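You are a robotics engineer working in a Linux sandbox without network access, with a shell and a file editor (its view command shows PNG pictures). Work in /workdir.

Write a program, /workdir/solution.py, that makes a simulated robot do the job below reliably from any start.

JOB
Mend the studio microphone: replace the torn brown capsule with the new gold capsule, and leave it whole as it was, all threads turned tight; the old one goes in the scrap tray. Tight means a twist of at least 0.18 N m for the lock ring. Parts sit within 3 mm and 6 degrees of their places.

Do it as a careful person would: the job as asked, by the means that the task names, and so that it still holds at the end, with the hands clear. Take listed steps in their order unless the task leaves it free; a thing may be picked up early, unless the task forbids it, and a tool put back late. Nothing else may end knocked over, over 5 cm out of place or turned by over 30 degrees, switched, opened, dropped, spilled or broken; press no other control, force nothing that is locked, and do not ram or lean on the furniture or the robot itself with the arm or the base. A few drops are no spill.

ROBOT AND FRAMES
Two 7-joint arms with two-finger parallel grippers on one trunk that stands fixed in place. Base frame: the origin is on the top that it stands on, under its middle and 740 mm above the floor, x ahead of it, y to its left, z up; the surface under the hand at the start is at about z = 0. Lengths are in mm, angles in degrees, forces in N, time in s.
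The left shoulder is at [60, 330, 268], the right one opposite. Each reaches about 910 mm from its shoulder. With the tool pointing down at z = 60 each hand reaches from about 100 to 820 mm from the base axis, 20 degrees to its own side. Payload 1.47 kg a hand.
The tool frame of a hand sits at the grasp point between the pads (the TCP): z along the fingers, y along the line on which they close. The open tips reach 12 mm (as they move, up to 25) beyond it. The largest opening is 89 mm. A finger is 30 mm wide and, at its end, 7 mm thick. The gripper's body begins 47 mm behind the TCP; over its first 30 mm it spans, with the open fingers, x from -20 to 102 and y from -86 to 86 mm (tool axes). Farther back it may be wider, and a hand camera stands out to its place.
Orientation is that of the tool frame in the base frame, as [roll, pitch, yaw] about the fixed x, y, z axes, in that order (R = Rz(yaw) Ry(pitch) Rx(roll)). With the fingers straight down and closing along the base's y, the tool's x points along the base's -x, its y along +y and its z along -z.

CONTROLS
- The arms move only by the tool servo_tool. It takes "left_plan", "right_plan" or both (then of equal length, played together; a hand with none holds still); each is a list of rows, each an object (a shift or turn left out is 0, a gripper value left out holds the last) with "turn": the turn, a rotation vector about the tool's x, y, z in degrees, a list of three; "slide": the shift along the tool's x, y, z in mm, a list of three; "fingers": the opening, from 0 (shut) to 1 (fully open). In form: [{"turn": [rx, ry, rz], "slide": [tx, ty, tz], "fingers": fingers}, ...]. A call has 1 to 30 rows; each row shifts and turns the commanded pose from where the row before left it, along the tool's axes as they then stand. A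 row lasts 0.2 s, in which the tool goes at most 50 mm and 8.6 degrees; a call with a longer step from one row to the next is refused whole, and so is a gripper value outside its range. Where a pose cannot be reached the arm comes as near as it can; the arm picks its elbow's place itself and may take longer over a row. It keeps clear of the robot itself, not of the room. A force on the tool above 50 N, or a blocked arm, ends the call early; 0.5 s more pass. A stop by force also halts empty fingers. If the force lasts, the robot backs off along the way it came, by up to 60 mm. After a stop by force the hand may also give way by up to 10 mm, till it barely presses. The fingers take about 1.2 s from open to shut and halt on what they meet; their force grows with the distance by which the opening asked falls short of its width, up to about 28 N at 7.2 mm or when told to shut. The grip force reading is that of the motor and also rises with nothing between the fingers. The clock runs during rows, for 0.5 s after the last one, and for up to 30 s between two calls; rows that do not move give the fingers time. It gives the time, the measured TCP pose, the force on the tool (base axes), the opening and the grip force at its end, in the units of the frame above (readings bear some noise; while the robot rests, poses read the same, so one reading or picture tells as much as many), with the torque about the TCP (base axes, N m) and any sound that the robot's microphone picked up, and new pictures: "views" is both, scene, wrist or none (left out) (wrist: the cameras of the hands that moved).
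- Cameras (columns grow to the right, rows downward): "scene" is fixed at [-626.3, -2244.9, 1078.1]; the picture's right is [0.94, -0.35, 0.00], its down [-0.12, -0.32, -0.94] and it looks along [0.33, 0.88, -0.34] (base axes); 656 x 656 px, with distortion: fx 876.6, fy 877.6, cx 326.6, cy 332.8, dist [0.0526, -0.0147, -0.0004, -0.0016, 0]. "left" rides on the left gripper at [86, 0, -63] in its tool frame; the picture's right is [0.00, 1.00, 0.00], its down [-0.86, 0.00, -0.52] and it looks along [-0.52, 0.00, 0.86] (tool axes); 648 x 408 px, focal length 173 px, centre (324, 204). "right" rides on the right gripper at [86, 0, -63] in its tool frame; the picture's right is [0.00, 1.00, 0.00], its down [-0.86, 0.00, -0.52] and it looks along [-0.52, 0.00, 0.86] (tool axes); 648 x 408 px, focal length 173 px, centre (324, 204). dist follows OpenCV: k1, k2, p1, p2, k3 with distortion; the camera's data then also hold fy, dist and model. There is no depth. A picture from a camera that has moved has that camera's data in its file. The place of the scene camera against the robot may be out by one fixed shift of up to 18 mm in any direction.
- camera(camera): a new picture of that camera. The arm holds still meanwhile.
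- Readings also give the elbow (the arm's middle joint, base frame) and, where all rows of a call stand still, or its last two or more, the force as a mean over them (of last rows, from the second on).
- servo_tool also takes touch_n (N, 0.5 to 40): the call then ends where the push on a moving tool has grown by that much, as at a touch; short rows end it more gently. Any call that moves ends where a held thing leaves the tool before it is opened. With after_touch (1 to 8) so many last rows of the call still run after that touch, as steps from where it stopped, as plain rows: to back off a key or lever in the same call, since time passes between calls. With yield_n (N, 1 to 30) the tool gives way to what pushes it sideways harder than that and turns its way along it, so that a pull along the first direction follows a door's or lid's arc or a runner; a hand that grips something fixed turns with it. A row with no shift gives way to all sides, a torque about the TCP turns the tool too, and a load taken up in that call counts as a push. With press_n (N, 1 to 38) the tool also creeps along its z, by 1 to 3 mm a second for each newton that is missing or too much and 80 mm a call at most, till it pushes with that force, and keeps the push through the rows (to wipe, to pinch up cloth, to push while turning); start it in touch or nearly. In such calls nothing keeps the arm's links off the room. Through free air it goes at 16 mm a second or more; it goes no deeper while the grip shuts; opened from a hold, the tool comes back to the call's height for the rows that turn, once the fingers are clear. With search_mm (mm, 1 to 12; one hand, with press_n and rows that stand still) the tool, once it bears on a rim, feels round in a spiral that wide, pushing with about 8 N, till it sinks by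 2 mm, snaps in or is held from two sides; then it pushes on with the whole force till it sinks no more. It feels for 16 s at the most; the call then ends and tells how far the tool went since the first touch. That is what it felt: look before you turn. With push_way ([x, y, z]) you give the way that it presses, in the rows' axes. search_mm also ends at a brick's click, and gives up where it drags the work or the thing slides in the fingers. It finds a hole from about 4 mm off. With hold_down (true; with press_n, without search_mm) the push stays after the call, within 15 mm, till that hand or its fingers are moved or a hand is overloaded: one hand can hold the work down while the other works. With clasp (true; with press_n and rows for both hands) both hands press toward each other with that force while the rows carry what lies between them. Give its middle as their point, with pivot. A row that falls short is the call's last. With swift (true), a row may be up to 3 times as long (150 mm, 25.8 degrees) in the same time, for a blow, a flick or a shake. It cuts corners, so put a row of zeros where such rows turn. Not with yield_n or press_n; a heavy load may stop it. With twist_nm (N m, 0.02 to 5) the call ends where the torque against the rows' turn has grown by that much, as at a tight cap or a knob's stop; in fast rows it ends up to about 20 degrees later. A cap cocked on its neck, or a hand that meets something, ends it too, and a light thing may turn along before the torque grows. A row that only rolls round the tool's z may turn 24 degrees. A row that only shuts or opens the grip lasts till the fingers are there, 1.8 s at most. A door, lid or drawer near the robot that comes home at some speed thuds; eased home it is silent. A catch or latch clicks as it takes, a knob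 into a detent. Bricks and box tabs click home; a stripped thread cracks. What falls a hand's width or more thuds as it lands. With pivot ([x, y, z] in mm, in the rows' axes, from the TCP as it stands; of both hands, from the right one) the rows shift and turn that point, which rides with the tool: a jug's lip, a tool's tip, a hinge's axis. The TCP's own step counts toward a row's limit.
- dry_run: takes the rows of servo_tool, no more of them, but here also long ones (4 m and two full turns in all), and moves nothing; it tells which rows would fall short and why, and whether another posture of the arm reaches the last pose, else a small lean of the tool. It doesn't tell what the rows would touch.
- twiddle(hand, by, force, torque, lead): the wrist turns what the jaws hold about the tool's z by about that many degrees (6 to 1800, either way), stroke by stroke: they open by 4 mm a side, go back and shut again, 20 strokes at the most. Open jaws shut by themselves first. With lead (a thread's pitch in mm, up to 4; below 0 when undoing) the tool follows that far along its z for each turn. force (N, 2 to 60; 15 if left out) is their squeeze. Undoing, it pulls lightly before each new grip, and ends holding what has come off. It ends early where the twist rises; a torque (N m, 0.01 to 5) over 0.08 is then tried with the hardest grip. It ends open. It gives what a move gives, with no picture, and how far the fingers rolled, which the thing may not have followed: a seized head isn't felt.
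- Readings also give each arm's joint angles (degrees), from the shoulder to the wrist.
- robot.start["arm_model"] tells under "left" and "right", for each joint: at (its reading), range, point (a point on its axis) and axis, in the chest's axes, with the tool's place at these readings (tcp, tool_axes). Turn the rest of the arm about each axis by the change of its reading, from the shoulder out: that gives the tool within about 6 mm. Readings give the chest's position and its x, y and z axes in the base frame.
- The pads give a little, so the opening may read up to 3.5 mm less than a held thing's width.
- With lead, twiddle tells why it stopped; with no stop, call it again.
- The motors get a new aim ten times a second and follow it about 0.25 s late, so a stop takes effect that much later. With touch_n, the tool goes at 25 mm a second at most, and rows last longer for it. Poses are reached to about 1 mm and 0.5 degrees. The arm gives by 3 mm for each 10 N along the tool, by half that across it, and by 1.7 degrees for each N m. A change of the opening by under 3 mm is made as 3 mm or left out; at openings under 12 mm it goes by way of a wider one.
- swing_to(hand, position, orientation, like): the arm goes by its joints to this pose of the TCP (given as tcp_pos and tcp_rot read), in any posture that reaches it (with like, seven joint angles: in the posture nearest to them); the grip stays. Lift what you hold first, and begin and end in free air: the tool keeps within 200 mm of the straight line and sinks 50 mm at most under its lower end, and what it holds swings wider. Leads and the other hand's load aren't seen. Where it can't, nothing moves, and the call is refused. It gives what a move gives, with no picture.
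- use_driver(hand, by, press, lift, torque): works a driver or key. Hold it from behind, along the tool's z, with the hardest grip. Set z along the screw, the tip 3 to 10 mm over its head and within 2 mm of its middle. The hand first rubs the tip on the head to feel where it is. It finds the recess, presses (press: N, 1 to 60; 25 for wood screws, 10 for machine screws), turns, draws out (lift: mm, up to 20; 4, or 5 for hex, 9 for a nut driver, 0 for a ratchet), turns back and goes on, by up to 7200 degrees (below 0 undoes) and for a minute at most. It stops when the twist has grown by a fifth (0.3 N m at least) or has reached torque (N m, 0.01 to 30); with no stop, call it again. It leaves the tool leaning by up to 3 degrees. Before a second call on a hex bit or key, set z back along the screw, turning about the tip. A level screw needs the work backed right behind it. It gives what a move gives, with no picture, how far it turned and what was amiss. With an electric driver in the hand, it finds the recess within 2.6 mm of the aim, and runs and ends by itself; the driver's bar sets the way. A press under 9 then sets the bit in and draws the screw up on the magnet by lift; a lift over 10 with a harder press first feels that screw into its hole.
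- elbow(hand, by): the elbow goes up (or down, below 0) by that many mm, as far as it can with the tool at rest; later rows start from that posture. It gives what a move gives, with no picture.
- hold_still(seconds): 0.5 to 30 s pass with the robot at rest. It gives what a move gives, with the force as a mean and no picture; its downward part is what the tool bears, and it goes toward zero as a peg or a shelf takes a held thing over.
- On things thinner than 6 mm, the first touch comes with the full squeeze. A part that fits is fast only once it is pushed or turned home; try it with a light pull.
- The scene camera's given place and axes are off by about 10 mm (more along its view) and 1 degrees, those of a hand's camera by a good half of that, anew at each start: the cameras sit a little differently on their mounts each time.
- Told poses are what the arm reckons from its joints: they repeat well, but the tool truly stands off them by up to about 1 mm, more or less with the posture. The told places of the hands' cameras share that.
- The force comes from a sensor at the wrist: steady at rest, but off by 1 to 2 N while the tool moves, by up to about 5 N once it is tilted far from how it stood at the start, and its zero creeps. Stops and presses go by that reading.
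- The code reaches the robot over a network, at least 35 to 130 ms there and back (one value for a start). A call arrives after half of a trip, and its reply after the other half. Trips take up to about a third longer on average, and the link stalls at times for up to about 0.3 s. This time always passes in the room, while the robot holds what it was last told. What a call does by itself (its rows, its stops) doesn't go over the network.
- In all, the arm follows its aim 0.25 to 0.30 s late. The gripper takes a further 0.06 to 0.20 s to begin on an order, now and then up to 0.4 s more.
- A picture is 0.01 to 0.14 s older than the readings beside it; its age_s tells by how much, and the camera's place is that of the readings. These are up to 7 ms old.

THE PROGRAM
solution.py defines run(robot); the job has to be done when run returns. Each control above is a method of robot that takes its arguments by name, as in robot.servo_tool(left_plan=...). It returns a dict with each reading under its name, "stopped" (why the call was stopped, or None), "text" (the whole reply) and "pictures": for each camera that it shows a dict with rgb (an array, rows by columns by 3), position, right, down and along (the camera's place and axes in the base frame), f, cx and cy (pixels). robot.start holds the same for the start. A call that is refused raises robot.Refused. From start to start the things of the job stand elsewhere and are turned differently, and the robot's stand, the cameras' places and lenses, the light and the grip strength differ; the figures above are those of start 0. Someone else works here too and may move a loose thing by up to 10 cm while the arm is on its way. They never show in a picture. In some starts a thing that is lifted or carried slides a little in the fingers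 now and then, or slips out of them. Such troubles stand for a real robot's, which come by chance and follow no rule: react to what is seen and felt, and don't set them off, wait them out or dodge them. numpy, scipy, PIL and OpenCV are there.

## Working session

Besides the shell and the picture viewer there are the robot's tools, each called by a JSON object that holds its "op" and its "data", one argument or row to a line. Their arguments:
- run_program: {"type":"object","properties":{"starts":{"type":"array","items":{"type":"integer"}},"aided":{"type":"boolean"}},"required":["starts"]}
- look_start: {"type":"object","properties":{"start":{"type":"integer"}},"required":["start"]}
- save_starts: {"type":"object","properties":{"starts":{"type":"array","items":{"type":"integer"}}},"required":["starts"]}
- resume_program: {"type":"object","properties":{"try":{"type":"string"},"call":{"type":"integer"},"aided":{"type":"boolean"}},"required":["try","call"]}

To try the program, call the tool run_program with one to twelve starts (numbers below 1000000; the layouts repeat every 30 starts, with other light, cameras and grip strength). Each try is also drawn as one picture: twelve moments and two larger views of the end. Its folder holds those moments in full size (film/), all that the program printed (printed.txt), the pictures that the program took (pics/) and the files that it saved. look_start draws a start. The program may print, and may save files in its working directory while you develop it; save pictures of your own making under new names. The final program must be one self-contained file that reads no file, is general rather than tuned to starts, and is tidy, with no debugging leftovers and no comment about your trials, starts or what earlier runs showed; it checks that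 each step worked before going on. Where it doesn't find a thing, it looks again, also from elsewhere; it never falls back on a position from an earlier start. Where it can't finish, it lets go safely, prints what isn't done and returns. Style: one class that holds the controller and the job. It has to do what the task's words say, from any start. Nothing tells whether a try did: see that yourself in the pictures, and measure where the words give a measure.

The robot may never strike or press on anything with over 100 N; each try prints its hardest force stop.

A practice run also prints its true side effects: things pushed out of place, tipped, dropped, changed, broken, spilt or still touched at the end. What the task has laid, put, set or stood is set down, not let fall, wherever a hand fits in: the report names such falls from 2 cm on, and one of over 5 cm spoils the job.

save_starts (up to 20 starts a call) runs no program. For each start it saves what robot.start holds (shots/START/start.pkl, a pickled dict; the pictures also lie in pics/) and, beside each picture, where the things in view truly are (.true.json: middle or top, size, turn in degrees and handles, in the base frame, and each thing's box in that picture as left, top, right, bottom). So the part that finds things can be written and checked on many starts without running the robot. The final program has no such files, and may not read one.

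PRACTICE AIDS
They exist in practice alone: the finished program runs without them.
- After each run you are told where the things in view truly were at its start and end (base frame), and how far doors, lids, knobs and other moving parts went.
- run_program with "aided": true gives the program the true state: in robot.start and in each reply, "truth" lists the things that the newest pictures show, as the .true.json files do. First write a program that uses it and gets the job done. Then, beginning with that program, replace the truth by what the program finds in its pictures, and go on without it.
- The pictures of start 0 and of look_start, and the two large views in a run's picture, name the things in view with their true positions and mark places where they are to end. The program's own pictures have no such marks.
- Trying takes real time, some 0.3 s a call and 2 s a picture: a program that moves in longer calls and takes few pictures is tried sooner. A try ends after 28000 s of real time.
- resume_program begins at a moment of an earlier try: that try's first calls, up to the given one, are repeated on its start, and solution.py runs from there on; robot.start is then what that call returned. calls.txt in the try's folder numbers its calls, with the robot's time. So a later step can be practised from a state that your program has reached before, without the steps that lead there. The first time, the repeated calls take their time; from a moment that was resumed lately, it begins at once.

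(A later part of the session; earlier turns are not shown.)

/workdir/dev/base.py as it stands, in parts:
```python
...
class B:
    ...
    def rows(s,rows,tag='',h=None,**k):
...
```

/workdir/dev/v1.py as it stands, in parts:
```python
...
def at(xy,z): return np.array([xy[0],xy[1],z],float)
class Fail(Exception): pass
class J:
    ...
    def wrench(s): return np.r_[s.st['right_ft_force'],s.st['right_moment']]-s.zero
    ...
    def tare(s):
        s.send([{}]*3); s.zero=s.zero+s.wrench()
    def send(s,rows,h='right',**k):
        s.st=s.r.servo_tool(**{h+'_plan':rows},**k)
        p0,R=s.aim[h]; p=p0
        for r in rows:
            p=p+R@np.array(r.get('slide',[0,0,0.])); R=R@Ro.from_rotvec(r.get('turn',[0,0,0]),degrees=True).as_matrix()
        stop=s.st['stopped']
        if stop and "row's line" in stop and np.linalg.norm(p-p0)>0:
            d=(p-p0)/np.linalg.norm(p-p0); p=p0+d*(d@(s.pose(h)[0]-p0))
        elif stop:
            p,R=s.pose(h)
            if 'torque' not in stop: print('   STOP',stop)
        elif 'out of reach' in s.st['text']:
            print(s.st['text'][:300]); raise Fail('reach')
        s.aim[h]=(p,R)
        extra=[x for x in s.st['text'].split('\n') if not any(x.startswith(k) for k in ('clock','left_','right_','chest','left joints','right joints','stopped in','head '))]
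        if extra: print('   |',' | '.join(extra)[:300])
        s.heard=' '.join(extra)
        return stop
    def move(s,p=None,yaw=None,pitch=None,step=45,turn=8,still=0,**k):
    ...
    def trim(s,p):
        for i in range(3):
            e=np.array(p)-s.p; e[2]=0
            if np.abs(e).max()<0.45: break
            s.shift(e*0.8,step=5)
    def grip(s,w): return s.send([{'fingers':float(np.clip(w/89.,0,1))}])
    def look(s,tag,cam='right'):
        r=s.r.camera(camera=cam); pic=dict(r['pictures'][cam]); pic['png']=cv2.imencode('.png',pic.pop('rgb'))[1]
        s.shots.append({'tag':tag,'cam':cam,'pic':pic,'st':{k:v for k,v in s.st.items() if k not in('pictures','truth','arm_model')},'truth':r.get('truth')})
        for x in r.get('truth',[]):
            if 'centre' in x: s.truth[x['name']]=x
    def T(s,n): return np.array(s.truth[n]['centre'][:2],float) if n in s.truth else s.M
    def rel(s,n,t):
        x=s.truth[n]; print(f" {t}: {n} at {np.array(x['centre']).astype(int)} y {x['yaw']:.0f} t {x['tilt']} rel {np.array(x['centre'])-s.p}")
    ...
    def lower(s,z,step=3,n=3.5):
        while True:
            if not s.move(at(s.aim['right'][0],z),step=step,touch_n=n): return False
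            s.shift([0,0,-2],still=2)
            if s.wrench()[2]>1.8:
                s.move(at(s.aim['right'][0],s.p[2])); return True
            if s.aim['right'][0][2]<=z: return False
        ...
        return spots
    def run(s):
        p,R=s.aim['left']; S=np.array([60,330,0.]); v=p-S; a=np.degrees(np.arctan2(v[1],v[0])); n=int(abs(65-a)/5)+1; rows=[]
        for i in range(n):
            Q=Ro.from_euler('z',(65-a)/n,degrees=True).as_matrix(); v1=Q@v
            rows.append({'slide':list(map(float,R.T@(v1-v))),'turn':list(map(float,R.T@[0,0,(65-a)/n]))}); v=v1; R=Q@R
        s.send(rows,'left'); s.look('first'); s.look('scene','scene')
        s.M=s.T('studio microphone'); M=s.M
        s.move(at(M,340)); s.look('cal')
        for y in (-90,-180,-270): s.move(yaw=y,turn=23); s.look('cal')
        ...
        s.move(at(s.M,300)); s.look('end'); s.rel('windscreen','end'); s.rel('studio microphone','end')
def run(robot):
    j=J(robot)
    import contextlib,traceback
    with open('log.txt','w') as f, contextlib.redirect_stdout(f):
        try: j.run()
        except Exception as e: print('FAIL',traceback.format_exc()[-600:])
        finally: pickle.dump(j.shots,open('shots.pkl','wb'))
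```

View /workdir/v/a.png

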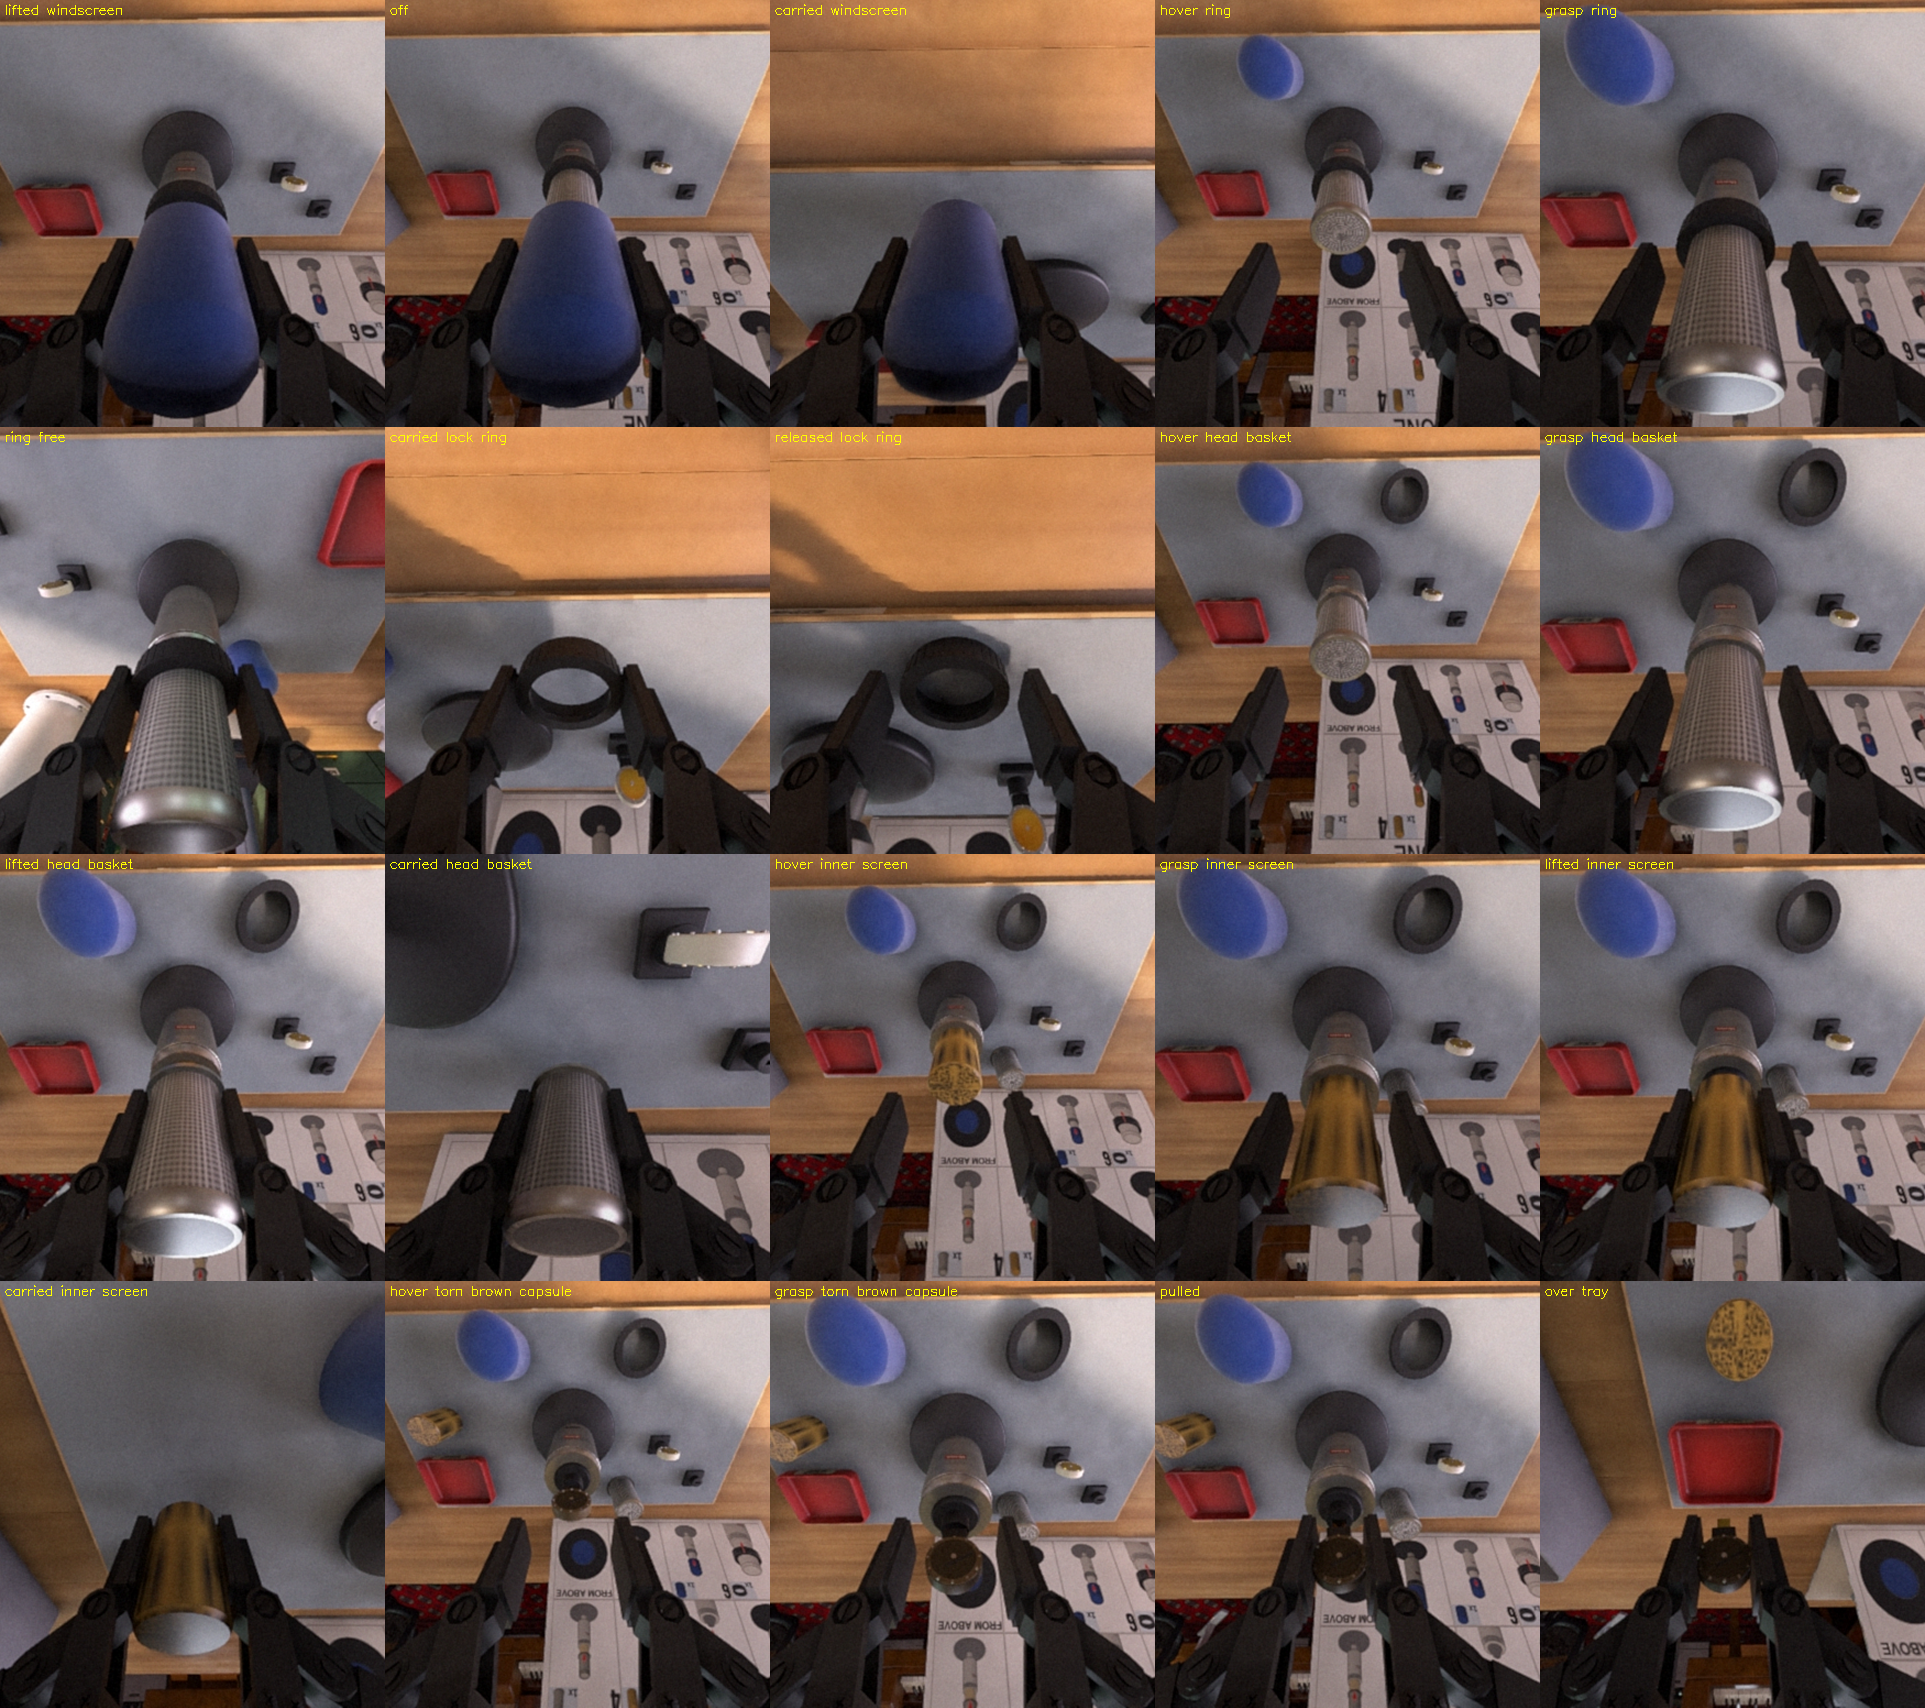

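View /workdir/v/b.png

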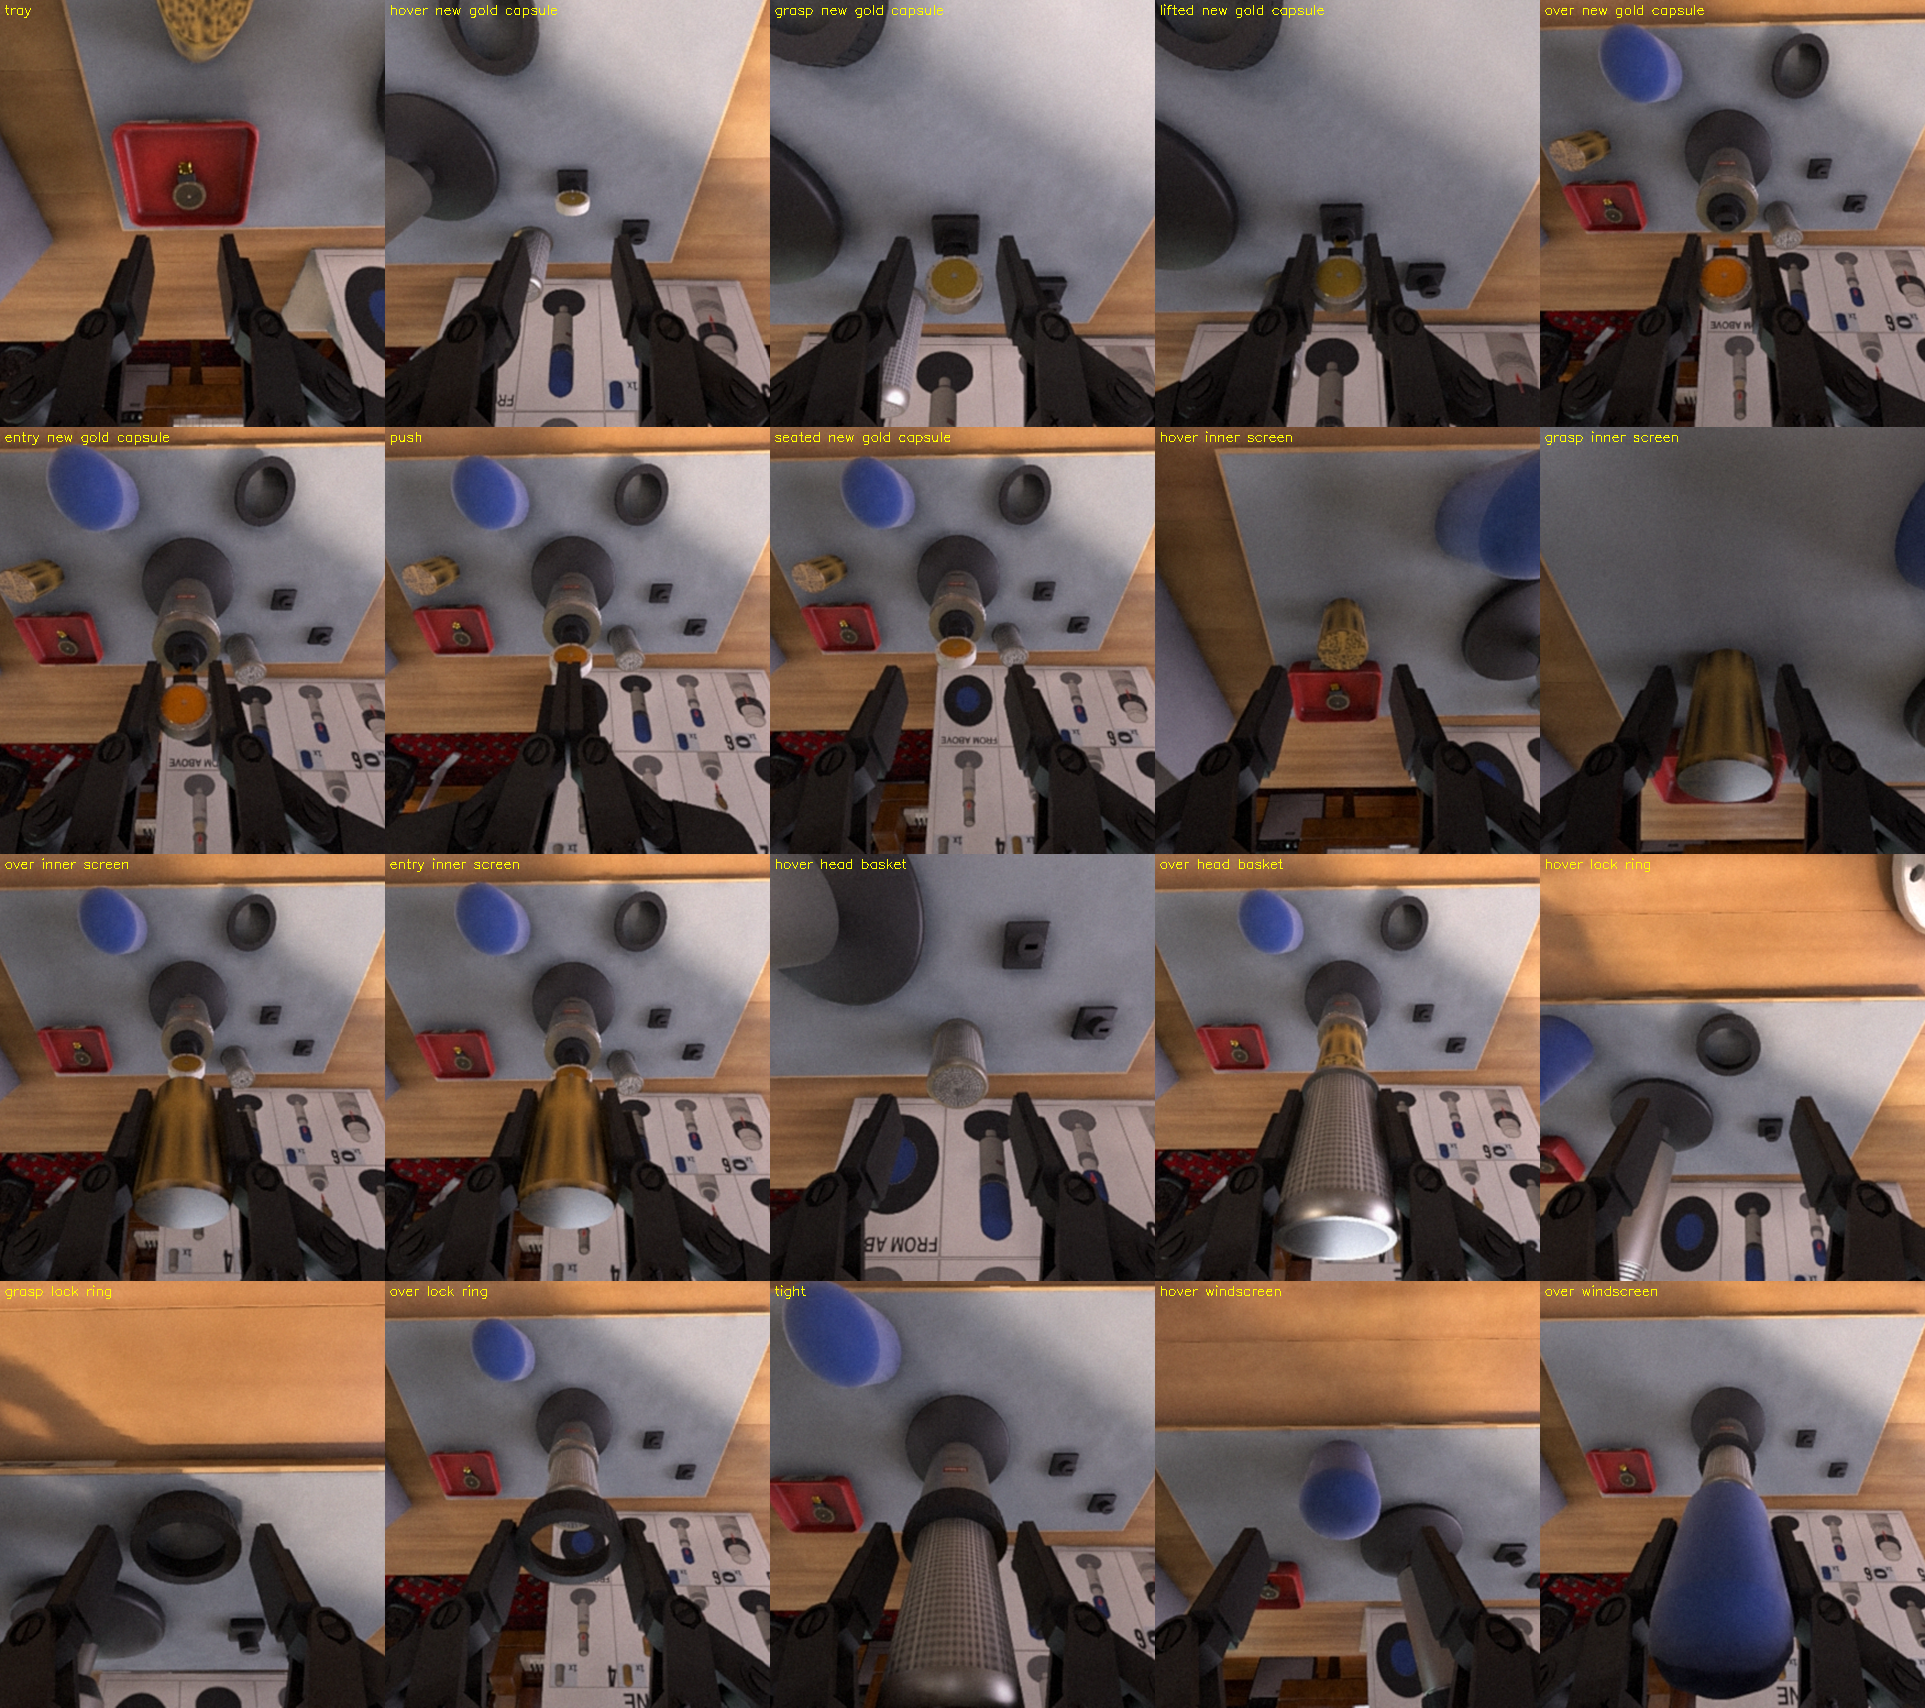

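```bash
cd /workdir; python - <<'E'
src=open('dev/v1.py').read()
i=src.index('    def run(s):'); 
head=src[:i]
head=head.replace("""        s.st=s.r.servo_tool(**{h+'_plan':rows},**k)
""","""        s.n=getattr(s,'n',0)+1
        if s.n>500: raise Fail('budget')
        s.st=s.r.servo_tool(**{h+'_plan':rows},**k)
        if s.st['stopped'] and 'passed its limit' in s.st['stopped']: print(s.st['stopped']); raise Fail('force')
""").replace("print('   STOP',stop)","print('   STOP',stop[:70],s.p)").replace("        while True:\n","        for _ in range(8):\n")
head=head.replace("pic['png']=cv2.imencode('.png',pic.pop('rgb'))[1]","pic['png']=cv2.imencode('.png',pic.pop('rgb'))[1]")
head+='''    def go(s,p,**k):
        for i in range(6):
            stop=s.move(p,**k)
            if not stop or 'left the tool' not in stop: return stop
    def stow(s):
        p,R=s.aim['left']; S=np.array([60,330,0.]); v=p-S; a=np.degrees(np.arctan2(v[1],v[0])); n=int(abs(65-a)/5)+1; rows=[]
        for i in range(n):
            Q=Ro.from_euler('z',(65-a)/n,degrees=True).as_matrix(); v1=Q@v
            rows.append({'slide':list(map(float,R.T@(v1-v))),'turn':list(map(float,R.T@[0,0,(65-a)/n]))}); v=v1; R=Q@R
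        s.send(rows,'left'); s.look('first'); s.M=s.T('studio microphone')
'''
tail='''
def run(robot):
    j=J(robot)
    import contextlib,traceback
    with open('log.txt','w') as f, contextlib.redirect_stdout(f):
        try: j.run()
        except Exception as e: print('FAIL',traceback.format_exc()[-600:])
        finally: pickle.dump(j.shots,open('shots.pkl','wb'))
'''
open('dev/head.py','w').write(head); open('dev/tail.py','w').write(tail)
E
cat > dev/e16.py <<'E'
    def run(s):
        s.stow(); M=s.M; n='windscreen'
        rng=np.random.default_rng(int(abs(s.p[0]*1000+s.p[1]*77)))
        s.move(at(M,280)); s.grip(70); s.move(at(M,195),step=20); s.trim(at(M,0))
        for k in range(9):
            w=rng.uniform(53.5,58.)
            s.tare(); s.grip(w); s.send([{}]*2); w0,g0=s.st['right_gripper_width'],s.st['right_grasp_force']
            s.go(at(M,235),step=5,still=2); F=s.wrench()[:3]
            s.look('x'); t=s.truth[n]
            print(f"TRIAL ask {w:.1f} w {w0} g {g0} then w {s.st['right_gripper_width']} g {s.st['right_grasp_force']} F {F} rise {t['foot_top_z'][0]-162:.0f} of {s.p[2]-195:.0f} dx {t['centre'][0]-s.p[0]:.1f} tilt {t['tilt']} yaw {t['yaw']}")
            s.grip(70); s.go(at(M,195),step=8); s.trim(at(M,0))
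        s.move(at(M,280)); s.look('end'); s.rel(n,'end')
E
cat dev/head.py dev/e16.py dev/tail.py > solution.py; python -c "import solution"
```

```text
(no output)
```

{"op": "run_program", "data": {
  "starts": [0,1,2,3,4,6,9,24],
  "aided": true
}}

```text
start 0: the program ran to its end; ended at 106 s after 86 calls; force stops 0; side effects: none; picture: runs/022_start0/film.png
truly, at the start (base frame, mm): windscreen middle [305.0, 80.0, 199.0], turned -90.0 degrees; new gold capsule middle [325.0, 210.0, 44.0], turned -90.0 degrees; lock ring middle [305.0, 80.0, 151.0], turned -90.0 degrees; mic scrap top [380.0, -110.0, 16.0], turned -90.0 degrees; microphone leaflet middle [571.0, 282.0, 133.0], turned -88.0 degrees; studio microphone middle [305.0, 80.0, 90.0], turned -90.0 degrees; scrap tray middle [380.0, -110.0, 23.0], turned -90.0 degrees; microphone board middle [305.0, 80.0, 16.0], turned -90.0 degrees
truly, at the end (base frame, mm): windscreen middle [305.0, 80.0, 199.0], turned -89.0 degrees; new gold capsule middle [325.0, 210.0, 44.0], turned -90.0 degrees; lock ring middle [305.0, 80.0, 151.0], turned -90.0 degrees; mic scrap top [380.0, -110.0, 16.0], turned -90.0 degrees; studio microphone middle [305.0, 80.0, 90.0], turned -90.0 degrees; microphone board middle [305.0, 80.0, 16.0], turned -90.0 degrees; scrap tray middle [380.0, -110.0, 23.0], turned -90.0 degrees; microphone leaflet middle [571.0, 282.0, 133.0], turned -88.0 degrees

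start 1: the program ran to its end; ended at 99 s after 78 calls; force stops 0; side effects: none; picture: runs/022_start1/film.png
truly, at the start (base frame, mm): windscreen middle [305.0, 80.0, 199.0], turned -90.0 degrees; new gold capsule middle [325.0, 210.0, 44.0], turned -90.0 degrees; lock ring middle [305.0, 80.0, 151.0], turned -90.0 degrees; mic scrap top [380.0, -110.0, 16.0], turned -90.0 degrees; studio microphone middle [305.0, 80.0, 90.0], turned -90.0 degrees; scrap tray middle [380.0, -110.0, 23.0], turned -90.0 degrees; microphone leaflet middle [583.0, 242.0, 133.0], turned -92.0 degrees
truly, at the end (base frame, mm): windscreen middle [306.0, 81.0, 199.0], turned -89.0 degrees; new gold capsule middle [325.0, 210.0, 44.0], turned -90.0 degrees; lock ring middle [305.0, 81.0, 151.0], turned -89.0 degrees; mic scrap top [380.0, -110.0, 16.0], turned -90.0 degrees; studio microphone middle [305.0, 81.0, 90.0], turned -89.0 degrees; microphone board middle [305.0, 80.0, 16.0], turned -90.0 degrees; scrap tray middle [380.0, -110.0, 23.0], turned -90.0 degrees; microphone leaflet middle [583.0, 242.0, 133.0], turned -92.0 degrees

start 2: the program ran to its end; ended at 102 s after 79 calls; force stops 0; side effects: none; picture: runs/022_start2/film.png
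truly, at the start (base frame, mm): windscreen middle [305.0, 80.0, 199.0], turned -90.0 degrees; new gold capsule middle [325.0, 210.0, 44.0], turned -90.0 degrees; lock ring middle [305.0, 80.0, 151.0], turned -90.0 degrees; mic scrap top [380.0, -110.0, 16.0], turned -90.0 degrees; studio microphone middle [305.0, 80.0, 90.0], turned -90.0 degrees; scrap tray middle [380.0, -110.0, 23.0], turned -90.0 degrees; microphone leaflet middle [564.0, 296.0, 133.0], turned -91.0 degrees
truly, at the end (base frame, mm): windscreen middle [305.0, 79.0, 199.0], turned -86.0 degrees; new gold capsule middle [325.0, 210.0, 44.0], turned -90.0 degrees; lock ring middle [305.0, 80.0, 151.0], turned -90.0 degrees; mic scrap top [380.0, -110.0, 16.0], turned -90.0 degrees; studio microphone middle [305.0, 80.0, 90.0], turned -90.0 degrees; microphone board middle [305.0, 80.0, 16.0], turned -90.0 degrees; scrap tray middle [380.0, -110.0, 23.0], turned -90.0 degrees; microphone leaflet middle [564.0, 296.0, 133.0], turned -91.0 degrees

start 3: the program ran to its end; ended at 101 s after 75 calls; force stops 0; side effects: none; picture: runs/022_start3/film.png
truly, at the start (base frame, mm): head basket middle [305.0, 80.0, 185.0], turned -90.0 degrees; windscreen middle [305.0, 80.0, 199.0], turned -90.0 degrees; new gold capsule middle [325.0, 210.0, 44.0], turned -90.0 degrees; lock ring middle [305.0, 80.0, 151.0], turned -90.0 degrees; mic scrap top [380.0, -110.0, 16.0], turned -90.0 degrees; studio microphone middle [305.0, 80.0, 90.0], turned -90.0 degrees; microphone leaflet middle [578.0, 266.0, 133.0], turned -87.0 degrees; scrap tray middle [380.0, -110.0, 23.0], turned -90.0 degrees; microphone board middle [305.0, 80.0, 16.0], turned -90.0 degrees
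truly, at the end (base frame, mm): head basket middle [305.0, 80.0, 185.0], turned -90.0 degrees; windscreen middle [305.0, 80.0, 199.0], turned -90.0 degrees; new gold capsule middle [325.0, 210.0, 44.0], turned -90.0 degrees; lock ring middle [305.0, 80.0, 151.0], turned -90.0 degrees; mic scrap top [380.0, -110.0, 16.0], turned -90.0 degrees; studio microphone middle [305.0, 80.0, 90.0], turned -90.0 degrees; microphone board middle [305.0, 80.0, 16.0], turned -90.0 degrees; scrap tray middle [380.0, -110.0, 23.0], turned -90.0 degrees; microphone leaflet middle [578.0, 266.0, 133.0], turned -87.0 degrees

start 4: the program ran to its end; ended at 100 s after 74 calls; force stops 0; side effects: none; picture: runs/022_start4/film.png
truly, at the start (base frame, mm): windscreen middle [305.0, 80.0, 199.0], turned -90.0 degrees; new gold capsule middle [325.0, 210.0, 44.0], turned -90.0 degrees; lock ring middle [305.0, 80.0, 151.0], turned -90.0 degrees; mic scrap top [380.0, -110.0, 16.0], turned -90.0 degrees; studio microphone middle [305.0, 80.0, 90.0], turned -90.0 degrees; scrap tray middle [380.0, -110.0, 23.0], turned -90.0 degrees; microphone leaflet middle [564.0, 263.0, 133.0], turned -90.0 degrees; microphone board middle [305.0, 80.0, 16.0], turned -90.0 degrees
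truly, at the end (base frame, mm): windscreen middle [305.0, 80.0, 199.0], turned -84.0 degrees; new gold capsule middle [325.0, 210.0, 44.0], turned -90.0 degrees; lock ring middle [305.0, 80.0, 151.0], turned -90.0 degrees; mic scrap top [380.0, -110.0, 16.0], turned -90.0 degrees; studio microphone middle [305.0, 80.0, 90.0], turned -90.0 degrees; microphone board middle [305.0, 80.0, 16.0], turned -90.0 degrees; scrap tray middle [380.0, -110.0, 23.0], turned -90.0 degrees; microphone leaflet middle [564.0, 263.0, 133.0], turned -90.0 degrees

start 6: the program ran to its end; ended at 103 s after 81 calls; force stops 0; side effects: none; picture: runs/022_start6/film.png
truly, at the start (base frame, mm): windscreen middle [305.0, 80.0, 199.0], turned -90.0 degrees; new gold capsule middle [325.0, 210.0, 44.0], turned -90.0 degrees; lock ring middle [305.0, 80.0, 151.0], turned -90.0 degrees; mic scrap top [380.0, -110.0, 16.0], turned -90.0 degrees; microphone leaflet middle [575.0, 262.0, 133.0], turned -91.0 degrees; studio microphone middle [305.0, 80.0, 90.0], turned -90.0 degrees; scrap tray middle [380.0, -110.0, 23.0], turned -90.0 degrees; microphone board middle [305.0, 80.0, 16.0], turned -90.0 degrees
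truly, at the end (base frame, mm): head basket middle [305.0, 80.0, 185.0], turned -90.0 degrees; windscreen middle [306.0, 80.0, 199.0], turned -91.0 degrees; new gold capsule middle [325.0, 210.0, 44.0], turned -90.0 degrees; lock ring middle [305.0, 80.0, 151.0], turned -90.0 degrees; mic scrap top [380.0, -110.0, 16.0], turned -90.0 degrees; studio microphone middle [305.0, 80.0, 90.0], turned -90.0 degrees; microphone board middle [305.0, 80.0, 16.0], turned -90.0 degrees; scrap tray middle [380.0, -110.0, 23.0], turned -90.0 degrees; microphone leaflet middle [575.0, 262.0, 133.0], turned -91.0 degrees

start 9: the program ran to its end; ended at 99 s after 80 calls; force stops 0; side effects: none; picture: runs/022_start9/film.png
truly, at the start (base frame, mm): head basket middle [305.0, 80.0, 185.0], turned -90.0 degrees; windscreen middle [305.0, 80.0, 199.0], turned -90.0 degrees; new gold capsule middle [325.0, 210.0, 44.0], turned -90.0 degrees; lock ring middle [305.0, 80.0, 151.0], turned -90.0 degrees; mic scrap top [380.0, -110.0, 16.0], turned -90.0 degrees; studio microphone middle [305.0, 80.0, 90.0], turned -90.0 degrees; scrap tray middle [380.0, -110.0, 23.0], turned -90.0 degrees; microphone board middle [305.0, 80.0, 16.0], turned -90.0 degrees; microphone leaflet middle [568.0, 246.0, 133.0], turned -88.0 degrees
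truly, at the end (base frame, mm): head basket middle [305.0, 80.0, 185.0], turned -90.0 degrees; windscreen middle [305.0, 80.0, 199.0], turned -76.0 degrees; new gold capsule middle [325.0, 210.0, 44.0], turned -90.0 degrees; lock ring middle [305.0, 80.0, 151.0], turned -90.0 degrees; mic scrap top [380.0, -110.0, 16.0], turned -90.0 degrees; studio microphone middle [305.0, 80.0, 90.0], turned -90.0 degrees; microphone board middle [305.0, 80.0, 16.0], turned -90.0 degrees; scrap tray middle [380.0, -110.0, 23.0], turned -90.0 degrees; microphone leaflet middle [568.0, 246.0, 133.0], turned -88.0 degrees

start 24: the program ran to its end; ended at 102 s after 79 calls; force stops 0; side effects: none; picture: runs/022_start24/film.png
truly, at the start (base frame, mm): windscreen middle [305.0, 130.0, 199.0], turned -90.0 degrees; new gold capsule middle [325.0, 260.0, 44.0], turned -90.0 degrees; lock ring middle [305.0, 130.0, 151.0], turned -90.0 degrees; mic scrap top [380.0, -60.0, 16.0], turned -90.0 degrees; microphone leaflet middle [560.0, 317.0, 133.0], turned -90.0 degrees; studio microphone middle [305.0, 130.0, 90.0], turned -90.0 degrees; scrap tray middle [380.0, -60.0, 23.0], turned -90.0 degrees; microphone board middle [305.0, 130.0, 16.0], turned -90.0 degrees
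truly, at the end (base frame, mm): windscreen middle [304.0, 130.0, 199.0], turned -91.0 degrees; new gold capsule middle [325.0, 260.0, 44.0], turned -90.0 degrees; lock ring middle [305.0, 130.0, 151.0], turned -89.0 degrees; mic scrap top [380.0, -60.0, 16.0], turned -90.0 degrees; studio microphone middle [305.0, 130.0, 90.0], turned -89.0 degrees; microphone board middle [305.0, 130.0, 16.0], turned -90.0 degrees; scrap tray middle [380.0, -60.0, 23.0], turned -90.0 degrees; microphone leaflet middle [560.0, 317.0, 133.0], turned -90.0 degrees
```

```bash
cd /workdir; grep -h TRIAL runs/022_*/log.txt | sort -k5 -n | sed 's/TRIAL //'; grep -h STOP runs/022_*/log.txt | wc -l
```

```text
ask 54.7 w 55.0 g 1.7 then w 55.0 g 1.4 F [-0.   0.1  0.1] rise 36 of 40 dx 0.2 tilt 0 yaw -75.0
ask 55.2 w 55.4 g 1.5 then w 55.8 g 1.5 F [ 0.  -0.1 -0.2] rise 36 of 40 dx 0.9 tilt 1 yaw -80.0
ask 53.9 w 55.6 g 7.5 then w 56.0 g 7.5 F [-1.6  2.6 -8. ] rise 30 of 38 dx 1.3 tilt 1 yaw -89.0
ask 54.1 w 55.6 g 4.3 then w 55.6 g 3.3 F [-0.2  0.7 -2.1] rise 30 of 40 dx 0.1 tilt 1 yaw -84.0
ask 56.7 w 55.6 g 2.6 then w 55.6 g 2.4 F [-0.7  0.5 -0.1] rise 32 of 40 dx -0.1 tilt 1 yaw -85.0
ask 54.0 w 55.7 g 3.4 then w 55.7 g 3.6 F [ 0.5  0.5 -6. ] rise 36 of 39 dx 1.2 tilt 3 yaw -90.0
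ask 54.0 w 55.7 g 5.5 then w 55.7 g 4.8 F [ 0.6  4.6 -7.7] rise 32 of 30 dx 1.0 tilt 2 yaw -91.0
ask 54.4 w 55.7 g 3.7 then w 55.7 g 3.9 F [ 0.4  0.3 -5.5] rise 37 of 39 dx -0.2 tilt 1 yaw -90.0
ask 54.6 w 55.7 g 3.4 then w 55.7 g 3.1 F [-1.4  1.6 -3.1] rise 29 of 37 dx 0.9 tilt 1 yaw -83.0
ask 55.2 w 55.7 g 2.6 then w 55.7 g 2.0 F [-0.1  0.7 -0.1] rise 34 of 40 dx 0.0 tilt 1 yaw -84.0
ask 55.7 w 55.7 g 1.4 then w 56.0 g 1.2 F [-0.3  0.2 -0.5] rise 39 of 40 dx 0.0 tilt 1 yaw -84.0
ask 54.3 w 55.8 g 4.1 then w 56.2 g 5.1 F [-3.4 -2.6 -4.9] rise 35 of 38 dx -1.1 tilt 4 yaw -90.0
ask 55.4 w 55.8 g 1.2 then w 55.8 g 0.6 F [ 0.1  0.  -0.3] rise 38 of 38 dx 0.2 tilt 0 yaw -75.0
ask 55.4 w 55.8 g 1.3 then w 56.2 g 1.7 F [ 0.  -0.1  0. ] rise 38 of 39 dx 0.1 tilt 1 yaw -75.0
ask 54.0 w 56.0 g 5.6 then w 56.0 g 5.6 F [-1.9  2.4 -6.2] rise 28 of 35 dx 0.2 tilt 3 yaw -89.0
ask 54.0 w 56.0 g 6.2 then w 56.0 g 7.1 F [-2.5  0.1 -6.9] rise 30 of 33 dx 0.1 tilt 1 yaw -87.0
ask 54.0 w 56.0 g 8.3 then w 56.0 g 6.6 F [-1.   2.9 -3. ] rise 32 of 40 dx 1.1 tilt 1 yaw -88.0
ask 54.4 w 56.0 g 5.5 then w 55.7 g 5.0 F [-1.1  1.5 -4.7] rise 32 of 34 dx 1.5 tilt 1 yaw -85.0
ask 54.7 w 56.0 g 2.4 then w 56.0 g 2.7 F [ 0.  -0.1 -0.5] rise 30 of 39 dx -0.4 tilt 2 yaw -88.0
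ask 54.8 w 56.0 g 2.5 then w 56.0 g 3.0 F [-0.5 -0.7 -1.1] rise 31 of 40 dx 0.2 tilt 3 yaw -90.0
ask 54.9 w 56.0 g 4.4 then w 56.0 g 4.0 F [-0.2  0.3 -2.1] rise 30 of 39 dx -0.3 tilt 1 yaw -89.0
ask 55.2 w 56.0 g 1.7 then w 56.0 g 1.1 F [-0.1 -0.3 -0.6] rise 33 of 40 dx 0.1 tilt 1 yaw -89.0
ask 55.4 w 56.0 g 2.5 then w 56.0 g 2.4 F [-0.1 -0.5 -0.6] rise 32 of 40 dx 0.3 tilt 1 yaw -90.0
ask 56.0 w 56.0 g 1.3 then w 56.0 g 1.1 F [-0.3  0.2  0. ] rise 38 of 40 dx 0.1 tilt 1 yaw -85.0
ask 56.0 w 56.0 g 2.8 then w 56.3 g 3.7 F [-0.3 -0.4 -1.3] rise 28 of 37 dx 1.5 tilt 1 yaw -89.0
ask 54.0 w 56.1 g 3.2 then w 56.1 g 3.6 F [-1.2  2.4 -3.6] rise 31 of 40 dx 1.3 tilt 2 yaw -89.0
ask 55.3 w 56.1 g 2.4 then w 56.1 g 1.9 F [-0.1  2.5 -2.6] rise 30 of 38 dx 1.0 tilt 2 yaw -87.0
ask 55.7 w 56.1 g 1.3 then w 56.1 g 1.2 F [ 0.   0.2 -0.2] rise 38 of 40 dx -0.1 tilt 1 yaw -87.0
ask 56.1 w 56.1 g 2.7 then w 55.7 g 2.4 F [-0.4  0.1 -0.3] rise 31 of 40 dx 0.3 tilt 2 yaw -86.0
ask 54.1 w 56.2 g 5.3 then w 56.2 g 4.1 F [-1.6  1.6 -3.6] rise 28 of 38 dx 1.5 tilt 1 yaw -89.0
ask 54.8 w 56.2 g 3.3 then w 56.2 g 2.5 F [-0.1  0.1 -0.5] rise 32 of 39 dx 1.7 tilt 1 yaw -87.0
ask 54.9 w 56.2 g 2.9 then w 56.2 g 3.7 F [ 0.  -0.4 -0.7] rise 30 of 40 dx 0.1 tilt 3 yaw -89.0
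ask 55.5 w 56.2 g 2.0 then w 56.2 g 2.0 F [ 0.  -0.8 -1.2] rise 30 of 40 dx 0.0 tilt 2 yaw -88.0
ask 55.9 w 56.2 g 0.2 then w 56.2 g 0.0 F [ 0.1 -0.2  0.1] rise 40 of 39 dx -0.1 tilt 0 yaw -75.0
ask 55.9 w 56.2 g 3.2 then w 56.2 g 4.0 F [-0.5 -1.  -1.3] rise 30 of 39 dx 0.1 tilt 2 yaw -90.0
ask 56.2 w 56.3 g 0.9 then w 56.0 g 0.6 F [-0.6  0.5 -0.2] rise 36 of 40 dx -0.5 tilt 1 yaw -86.0
ask 56.2 w 56.3 g 0.9 then w 56.3 g 0.7 F [-0.2 -0.6 -0.2] rise 37 of 38 dx 0.5 tilt 0 yaw -89.0
ask 56.2 w 56.3 g 0.9 then w 56.3 g 0.9 F [-0.5  0.5 -0.2] rise 37 of 40 dx -0.2 tilt 1 yaw -89.0
ask 56.3 w 56.3 g 1.0 then w 56.3 g 1.5 F [-0.1 -0.1 -0.4] rise 38 of 37 dx 0.5 tilt 1 yaw -89.0
ask 56.3 w 56.3 g 1.7 then w 56.3 g 0.8 F [-0.2 -0.1 -0.5] rise 36 of 38 dx 0.3 tilt 1 yaw -89.0
ask 56.5 w 56.3 g 0.9 then w 56.3 g 1.3 F [0. 0. 0.] rise 37 of 37 dx 0.3 tilt 2 yaw -92.0
ask 56.5 w 56.3 g 1.2 then w 56.3 g 0.6 F [-0.1  0.8 -0.1] rise 36 of 38 dx -0.1 tilt 1 yaw -92.0
ask 54.6 w 56.4 g 6.0 then w 56.0 g 3.8 F [-0.6 -1.2 -1.2] rise 37 of 40 dx 2.3 tilt 4 yaw -90.0
ask 56.5 w 56.4 g 0.5 then w 56.4 g 0.6 F [ 0.1  0.  -0.4] rise 37 of 37 dx 0.1 tilt 1 yaw -85.0
ask 56.6 w 56.4 g 0.9 then w 56.8 g 1.6 F [ 0.2  0.2 -0.1] rise 38 of 39 dx -0.4 tilt 0 yaw -94.0
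ask 55.8 w 56.6 g 0.6 then w 56.6 g 1.0 F [ 0.   0.  -0.3] rise 37 of 39 dx 1.1 tilt 1 yaw -89.0
ask 56.4 w 56.6 g 0.5 then w 56.6 g 0.2 F [0.2 0.  0.1] rise 38 of 40 dx 0.0 tilt 1 yaw -75.0
ask 56.2 w 56.8 g 0.6 then w 56.8 g 1.3 F [ 0.   0.3 -0.1] rise 38 of 40 dx 0.5 tilt 1 yaw -85.0
ask 56.8 w 56.8 g 1.4 then w 56.8 g 0.7 F [ 0.1 -0.3 -0.3] rise 37 of 37 dx -0.2 tilt 0 yaw -86.0
ask 56.9 w 56.8 g 1.1 then w 56.8 g 0.8 F [-0.4 -0.6 -0.1] rise 37 of 38 dx 0.4 tilt 1 yaw -89.0
ask 56.7 w 57.0 g 1.2 then w 57.0 g 0.7 F [ 0.1 -0.2 -0.1] rise 40 of 40 dx 0.8 tilt 0 yaw -85.0
ask 56.3 w 57.1 g 3.8 then w 56.3 g 0.7 F [-0.2 -0.2 -0.3] rise 37 of 40 dx -0.1 tilt 1 yaw -85.0
ask 57.4 w 57.1 g 0.8 then w 57.1 g 1.6 F [ 0.2  0.  -0.3] rise 38 of 39 dx 0.0 tilt 1 yaw -88.0
ask 56.5 w 57.2 g 1.6 then w 56.8 g 0.6 F [ 0.2 -0.1 -0.3] rise 37 of 40 dx -0.4 tilt 1 yaw -88.0
ask 57.0 w 57.2 g 0.7 then w 56.8 g 0.7 F [-0.1  0.3 -0.3] rise 37 of 40 dx 0.1 tilt 0 yaw -89.0
ask 57.0 w 57.2 g 1.3 then w 57.2 g 1.3 F [0.3 0.1 0. ] rise 36 of 38 dx -0.4 tilt 1 yaw -87.0
ask 57.0 w 57.3 g 1.5 then w 57.3 g 0.4 F [ 0.3  0.3 -0.1] rise 36 of 38 dx 1.2 tilt 2 yaw -87.0
ask 57.1 w 57.3 g 0.9 then w 57.3 g 1.1 F [ 0.2  0.3 -0.2] rise 37 of 40 dx 0.0 tilt 2 yaw -90.0
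ask 57.1 w 57.3 g 0.9 then w 57.3 g 1.4 F [ 0.1 -0.2  0. ] rise 40 of 36 dx 0.5 tilt 0 yaw -92.0
ask 57.1 w 57.3 g 1.0 then w 57.3 g 0.7 F [ 0.  -0.2 -0.4] rise 38 of 39 dx 0.7 tilt 1 yaw -94.0
ask 57.3 w 57.3 g 0.1 then w 57.3 g 0.1 F [-0.1  0.  -0.1] rise 27 of 40 dx 0.4 tilt 0 yaw -76.0
ask 57.5 w 57.3 g 1.0 then w 57.7 g 1.3 F [ 0.1 -0.1 -0.3] rise 38 of 40 dx 0.1 tilt 0 yaw -90.0
ask 57.0 w 57.6 g 0.8 then w 57.6 g 0.4 F [ 0.  -0.3 -0.6] rise 36 of 38 dx 0.1 tilt 1 yaw -89.0
ask 57.2 w 57.7 g 0.4 then w 57.7 g 0.8 F [-0.1 -0.2 -0.7] rise 37 of 39 dx -0.1 tilt 1 yaw -85.0
ask 57.4 w 57.7 g 0.9 then w 57.0 g 1.0 F [-0.2 -0.1 -0.2] rise 40 of 40 dx -0.1 tilt 0 yaw -90.0
ask 57.5 w 57.9 g 0.0 then w 57.9 g 0.0 F [-0.2 -0.3 -0.1] rise 0 of 39 dx 1.7 tilt 0 yaw -94.0
ask 57.5 w 57.9 g 1.0 then w 57.9 g 0.7 F [-0.3 -0.1  0.1] rise 38 of 37 dx 0.0 tilt 1 yaw -89.0
ask 57.8 w 57.9 g 0.0 then w 57.9 g 0.1 F [ 0.1 -0.1  0. ] rise 0 of 36 dx 0.4 tilt 0 yaw -92.0
ask 57.9 w 58.0 g 0.1 then w 58.0 g 0.1 F [-0.1  0.1  0. ] rise 0 of 38 dx 0.1 tilt 0 yaw -86.0
ask 57.8 w 58.1 g 0.0 then w 58.1 g 0.1 F [ 0.  -0.1 -0.2] rise 0 of 38 dx -0.4 tilt 0 yaw -75.0
ask 57.9 w 58.1 g 0.4 then w 58.1 g 0.0 F [ 0.3  0.  -0.3] rise 40 of 39 dx -0.2 tilt 1 yaw -90.0
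ask 55.1 w 63.7 g 1.0 then w 55.6 g 2.5 F [ 0.  -0.1  0.2] rise 32 of 41 dx 0.3 tilt 1 yaw -84.0
21
```

```bash
cd /workdir; cat > dev/e17.py <<'E'
    def run(s):
        s.stow(); M=s.M; n='windscreen'; P=M+[-100,-80]
        def r(t):
            s.look(t); x=s.truth[n]; d=np.array(x['centre'])-s.p
            print(f" {t}[{d[0]:.1f} {d[1]:.1f} {d[2]:.1f} t{x['tilt']} y{x['yaw']:.0f} z{x['centre'][2]:.0f}]",end='')
            if t not in('seated',) and (np.abs(d[:2]).max()>7 or d[2]<-14 or x['tilt']>8): raise Fail('lost')
        k0=int(abs(s.p[0]*10))%3
        s.move(at(M,280))
        for k in range(4):
            M=s.T('studio microphone')
            s.grip(76); s.move(at(M,195),step=20); s.trim(at(M,0)); s.tare(); s.grip(56.4); s.send([{}]*2)
            print('CYCLE',k,end='')
            s.go(at(M,265),step=5); r('off')
            s.go(at(P,265),step=20); s.go(at(P,70),step=20); r('carried')
            dz=s.p[2]-s.truth[n]['foot_top_z'][0]
            s.go(at(P,12+dz-1),step=4); s.grip(76); r('parked')
            q=s.T(n); s.move(at(q,45)); s.trim(at(q,0))
            var=(k+k0)%3; s.grip([56.4,55.3,52.5][var]); s.send([{}]*2); print('\nBACK',var,end='')
            s.go(at(q,60),step=4); s.go(at(q,273),step=20); s.go(at(M,273),step=20)
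            if var==2: s.grip(56.6)
            r('over'); M=s.T('studio microphone')
            dz=s.p[2]-s.truth[n]['foot_top_z'][0]; o=s.p[:2]-s.T(n); o[1]=0
            if abs(o[0])<1: o[0]=0
            s.go(at(M+o,218+dz+6)); s.trim(at(M+o,0)); s.tare()
            stop=s.go(at(M+o,163+dz),step=2.5,touch_n=3.5)
            s.send([{}]*2); print(' stop',bool(stop),'z',s.p[2]-dz,'F',s.wrench()[:3],end=''); r('down'); s.grip(76); r('seated'); print()
            if s.truth[n]['centre'][2]>201: raise Fail('not seated')
        s.move(at(M,280)); s.look('end')
E
sed -i "s/print('   STOP',stop\[:70\],s.p)/print(' <%s %d>'%('L' if 'left the tool' in stop else stop[:60],s.p[2]),end='')/" dev/head.py
cat dev/head.py dev/e17.py dev/tail.py > solution.py; python -c "import solution"
```

```text
(no output)
```

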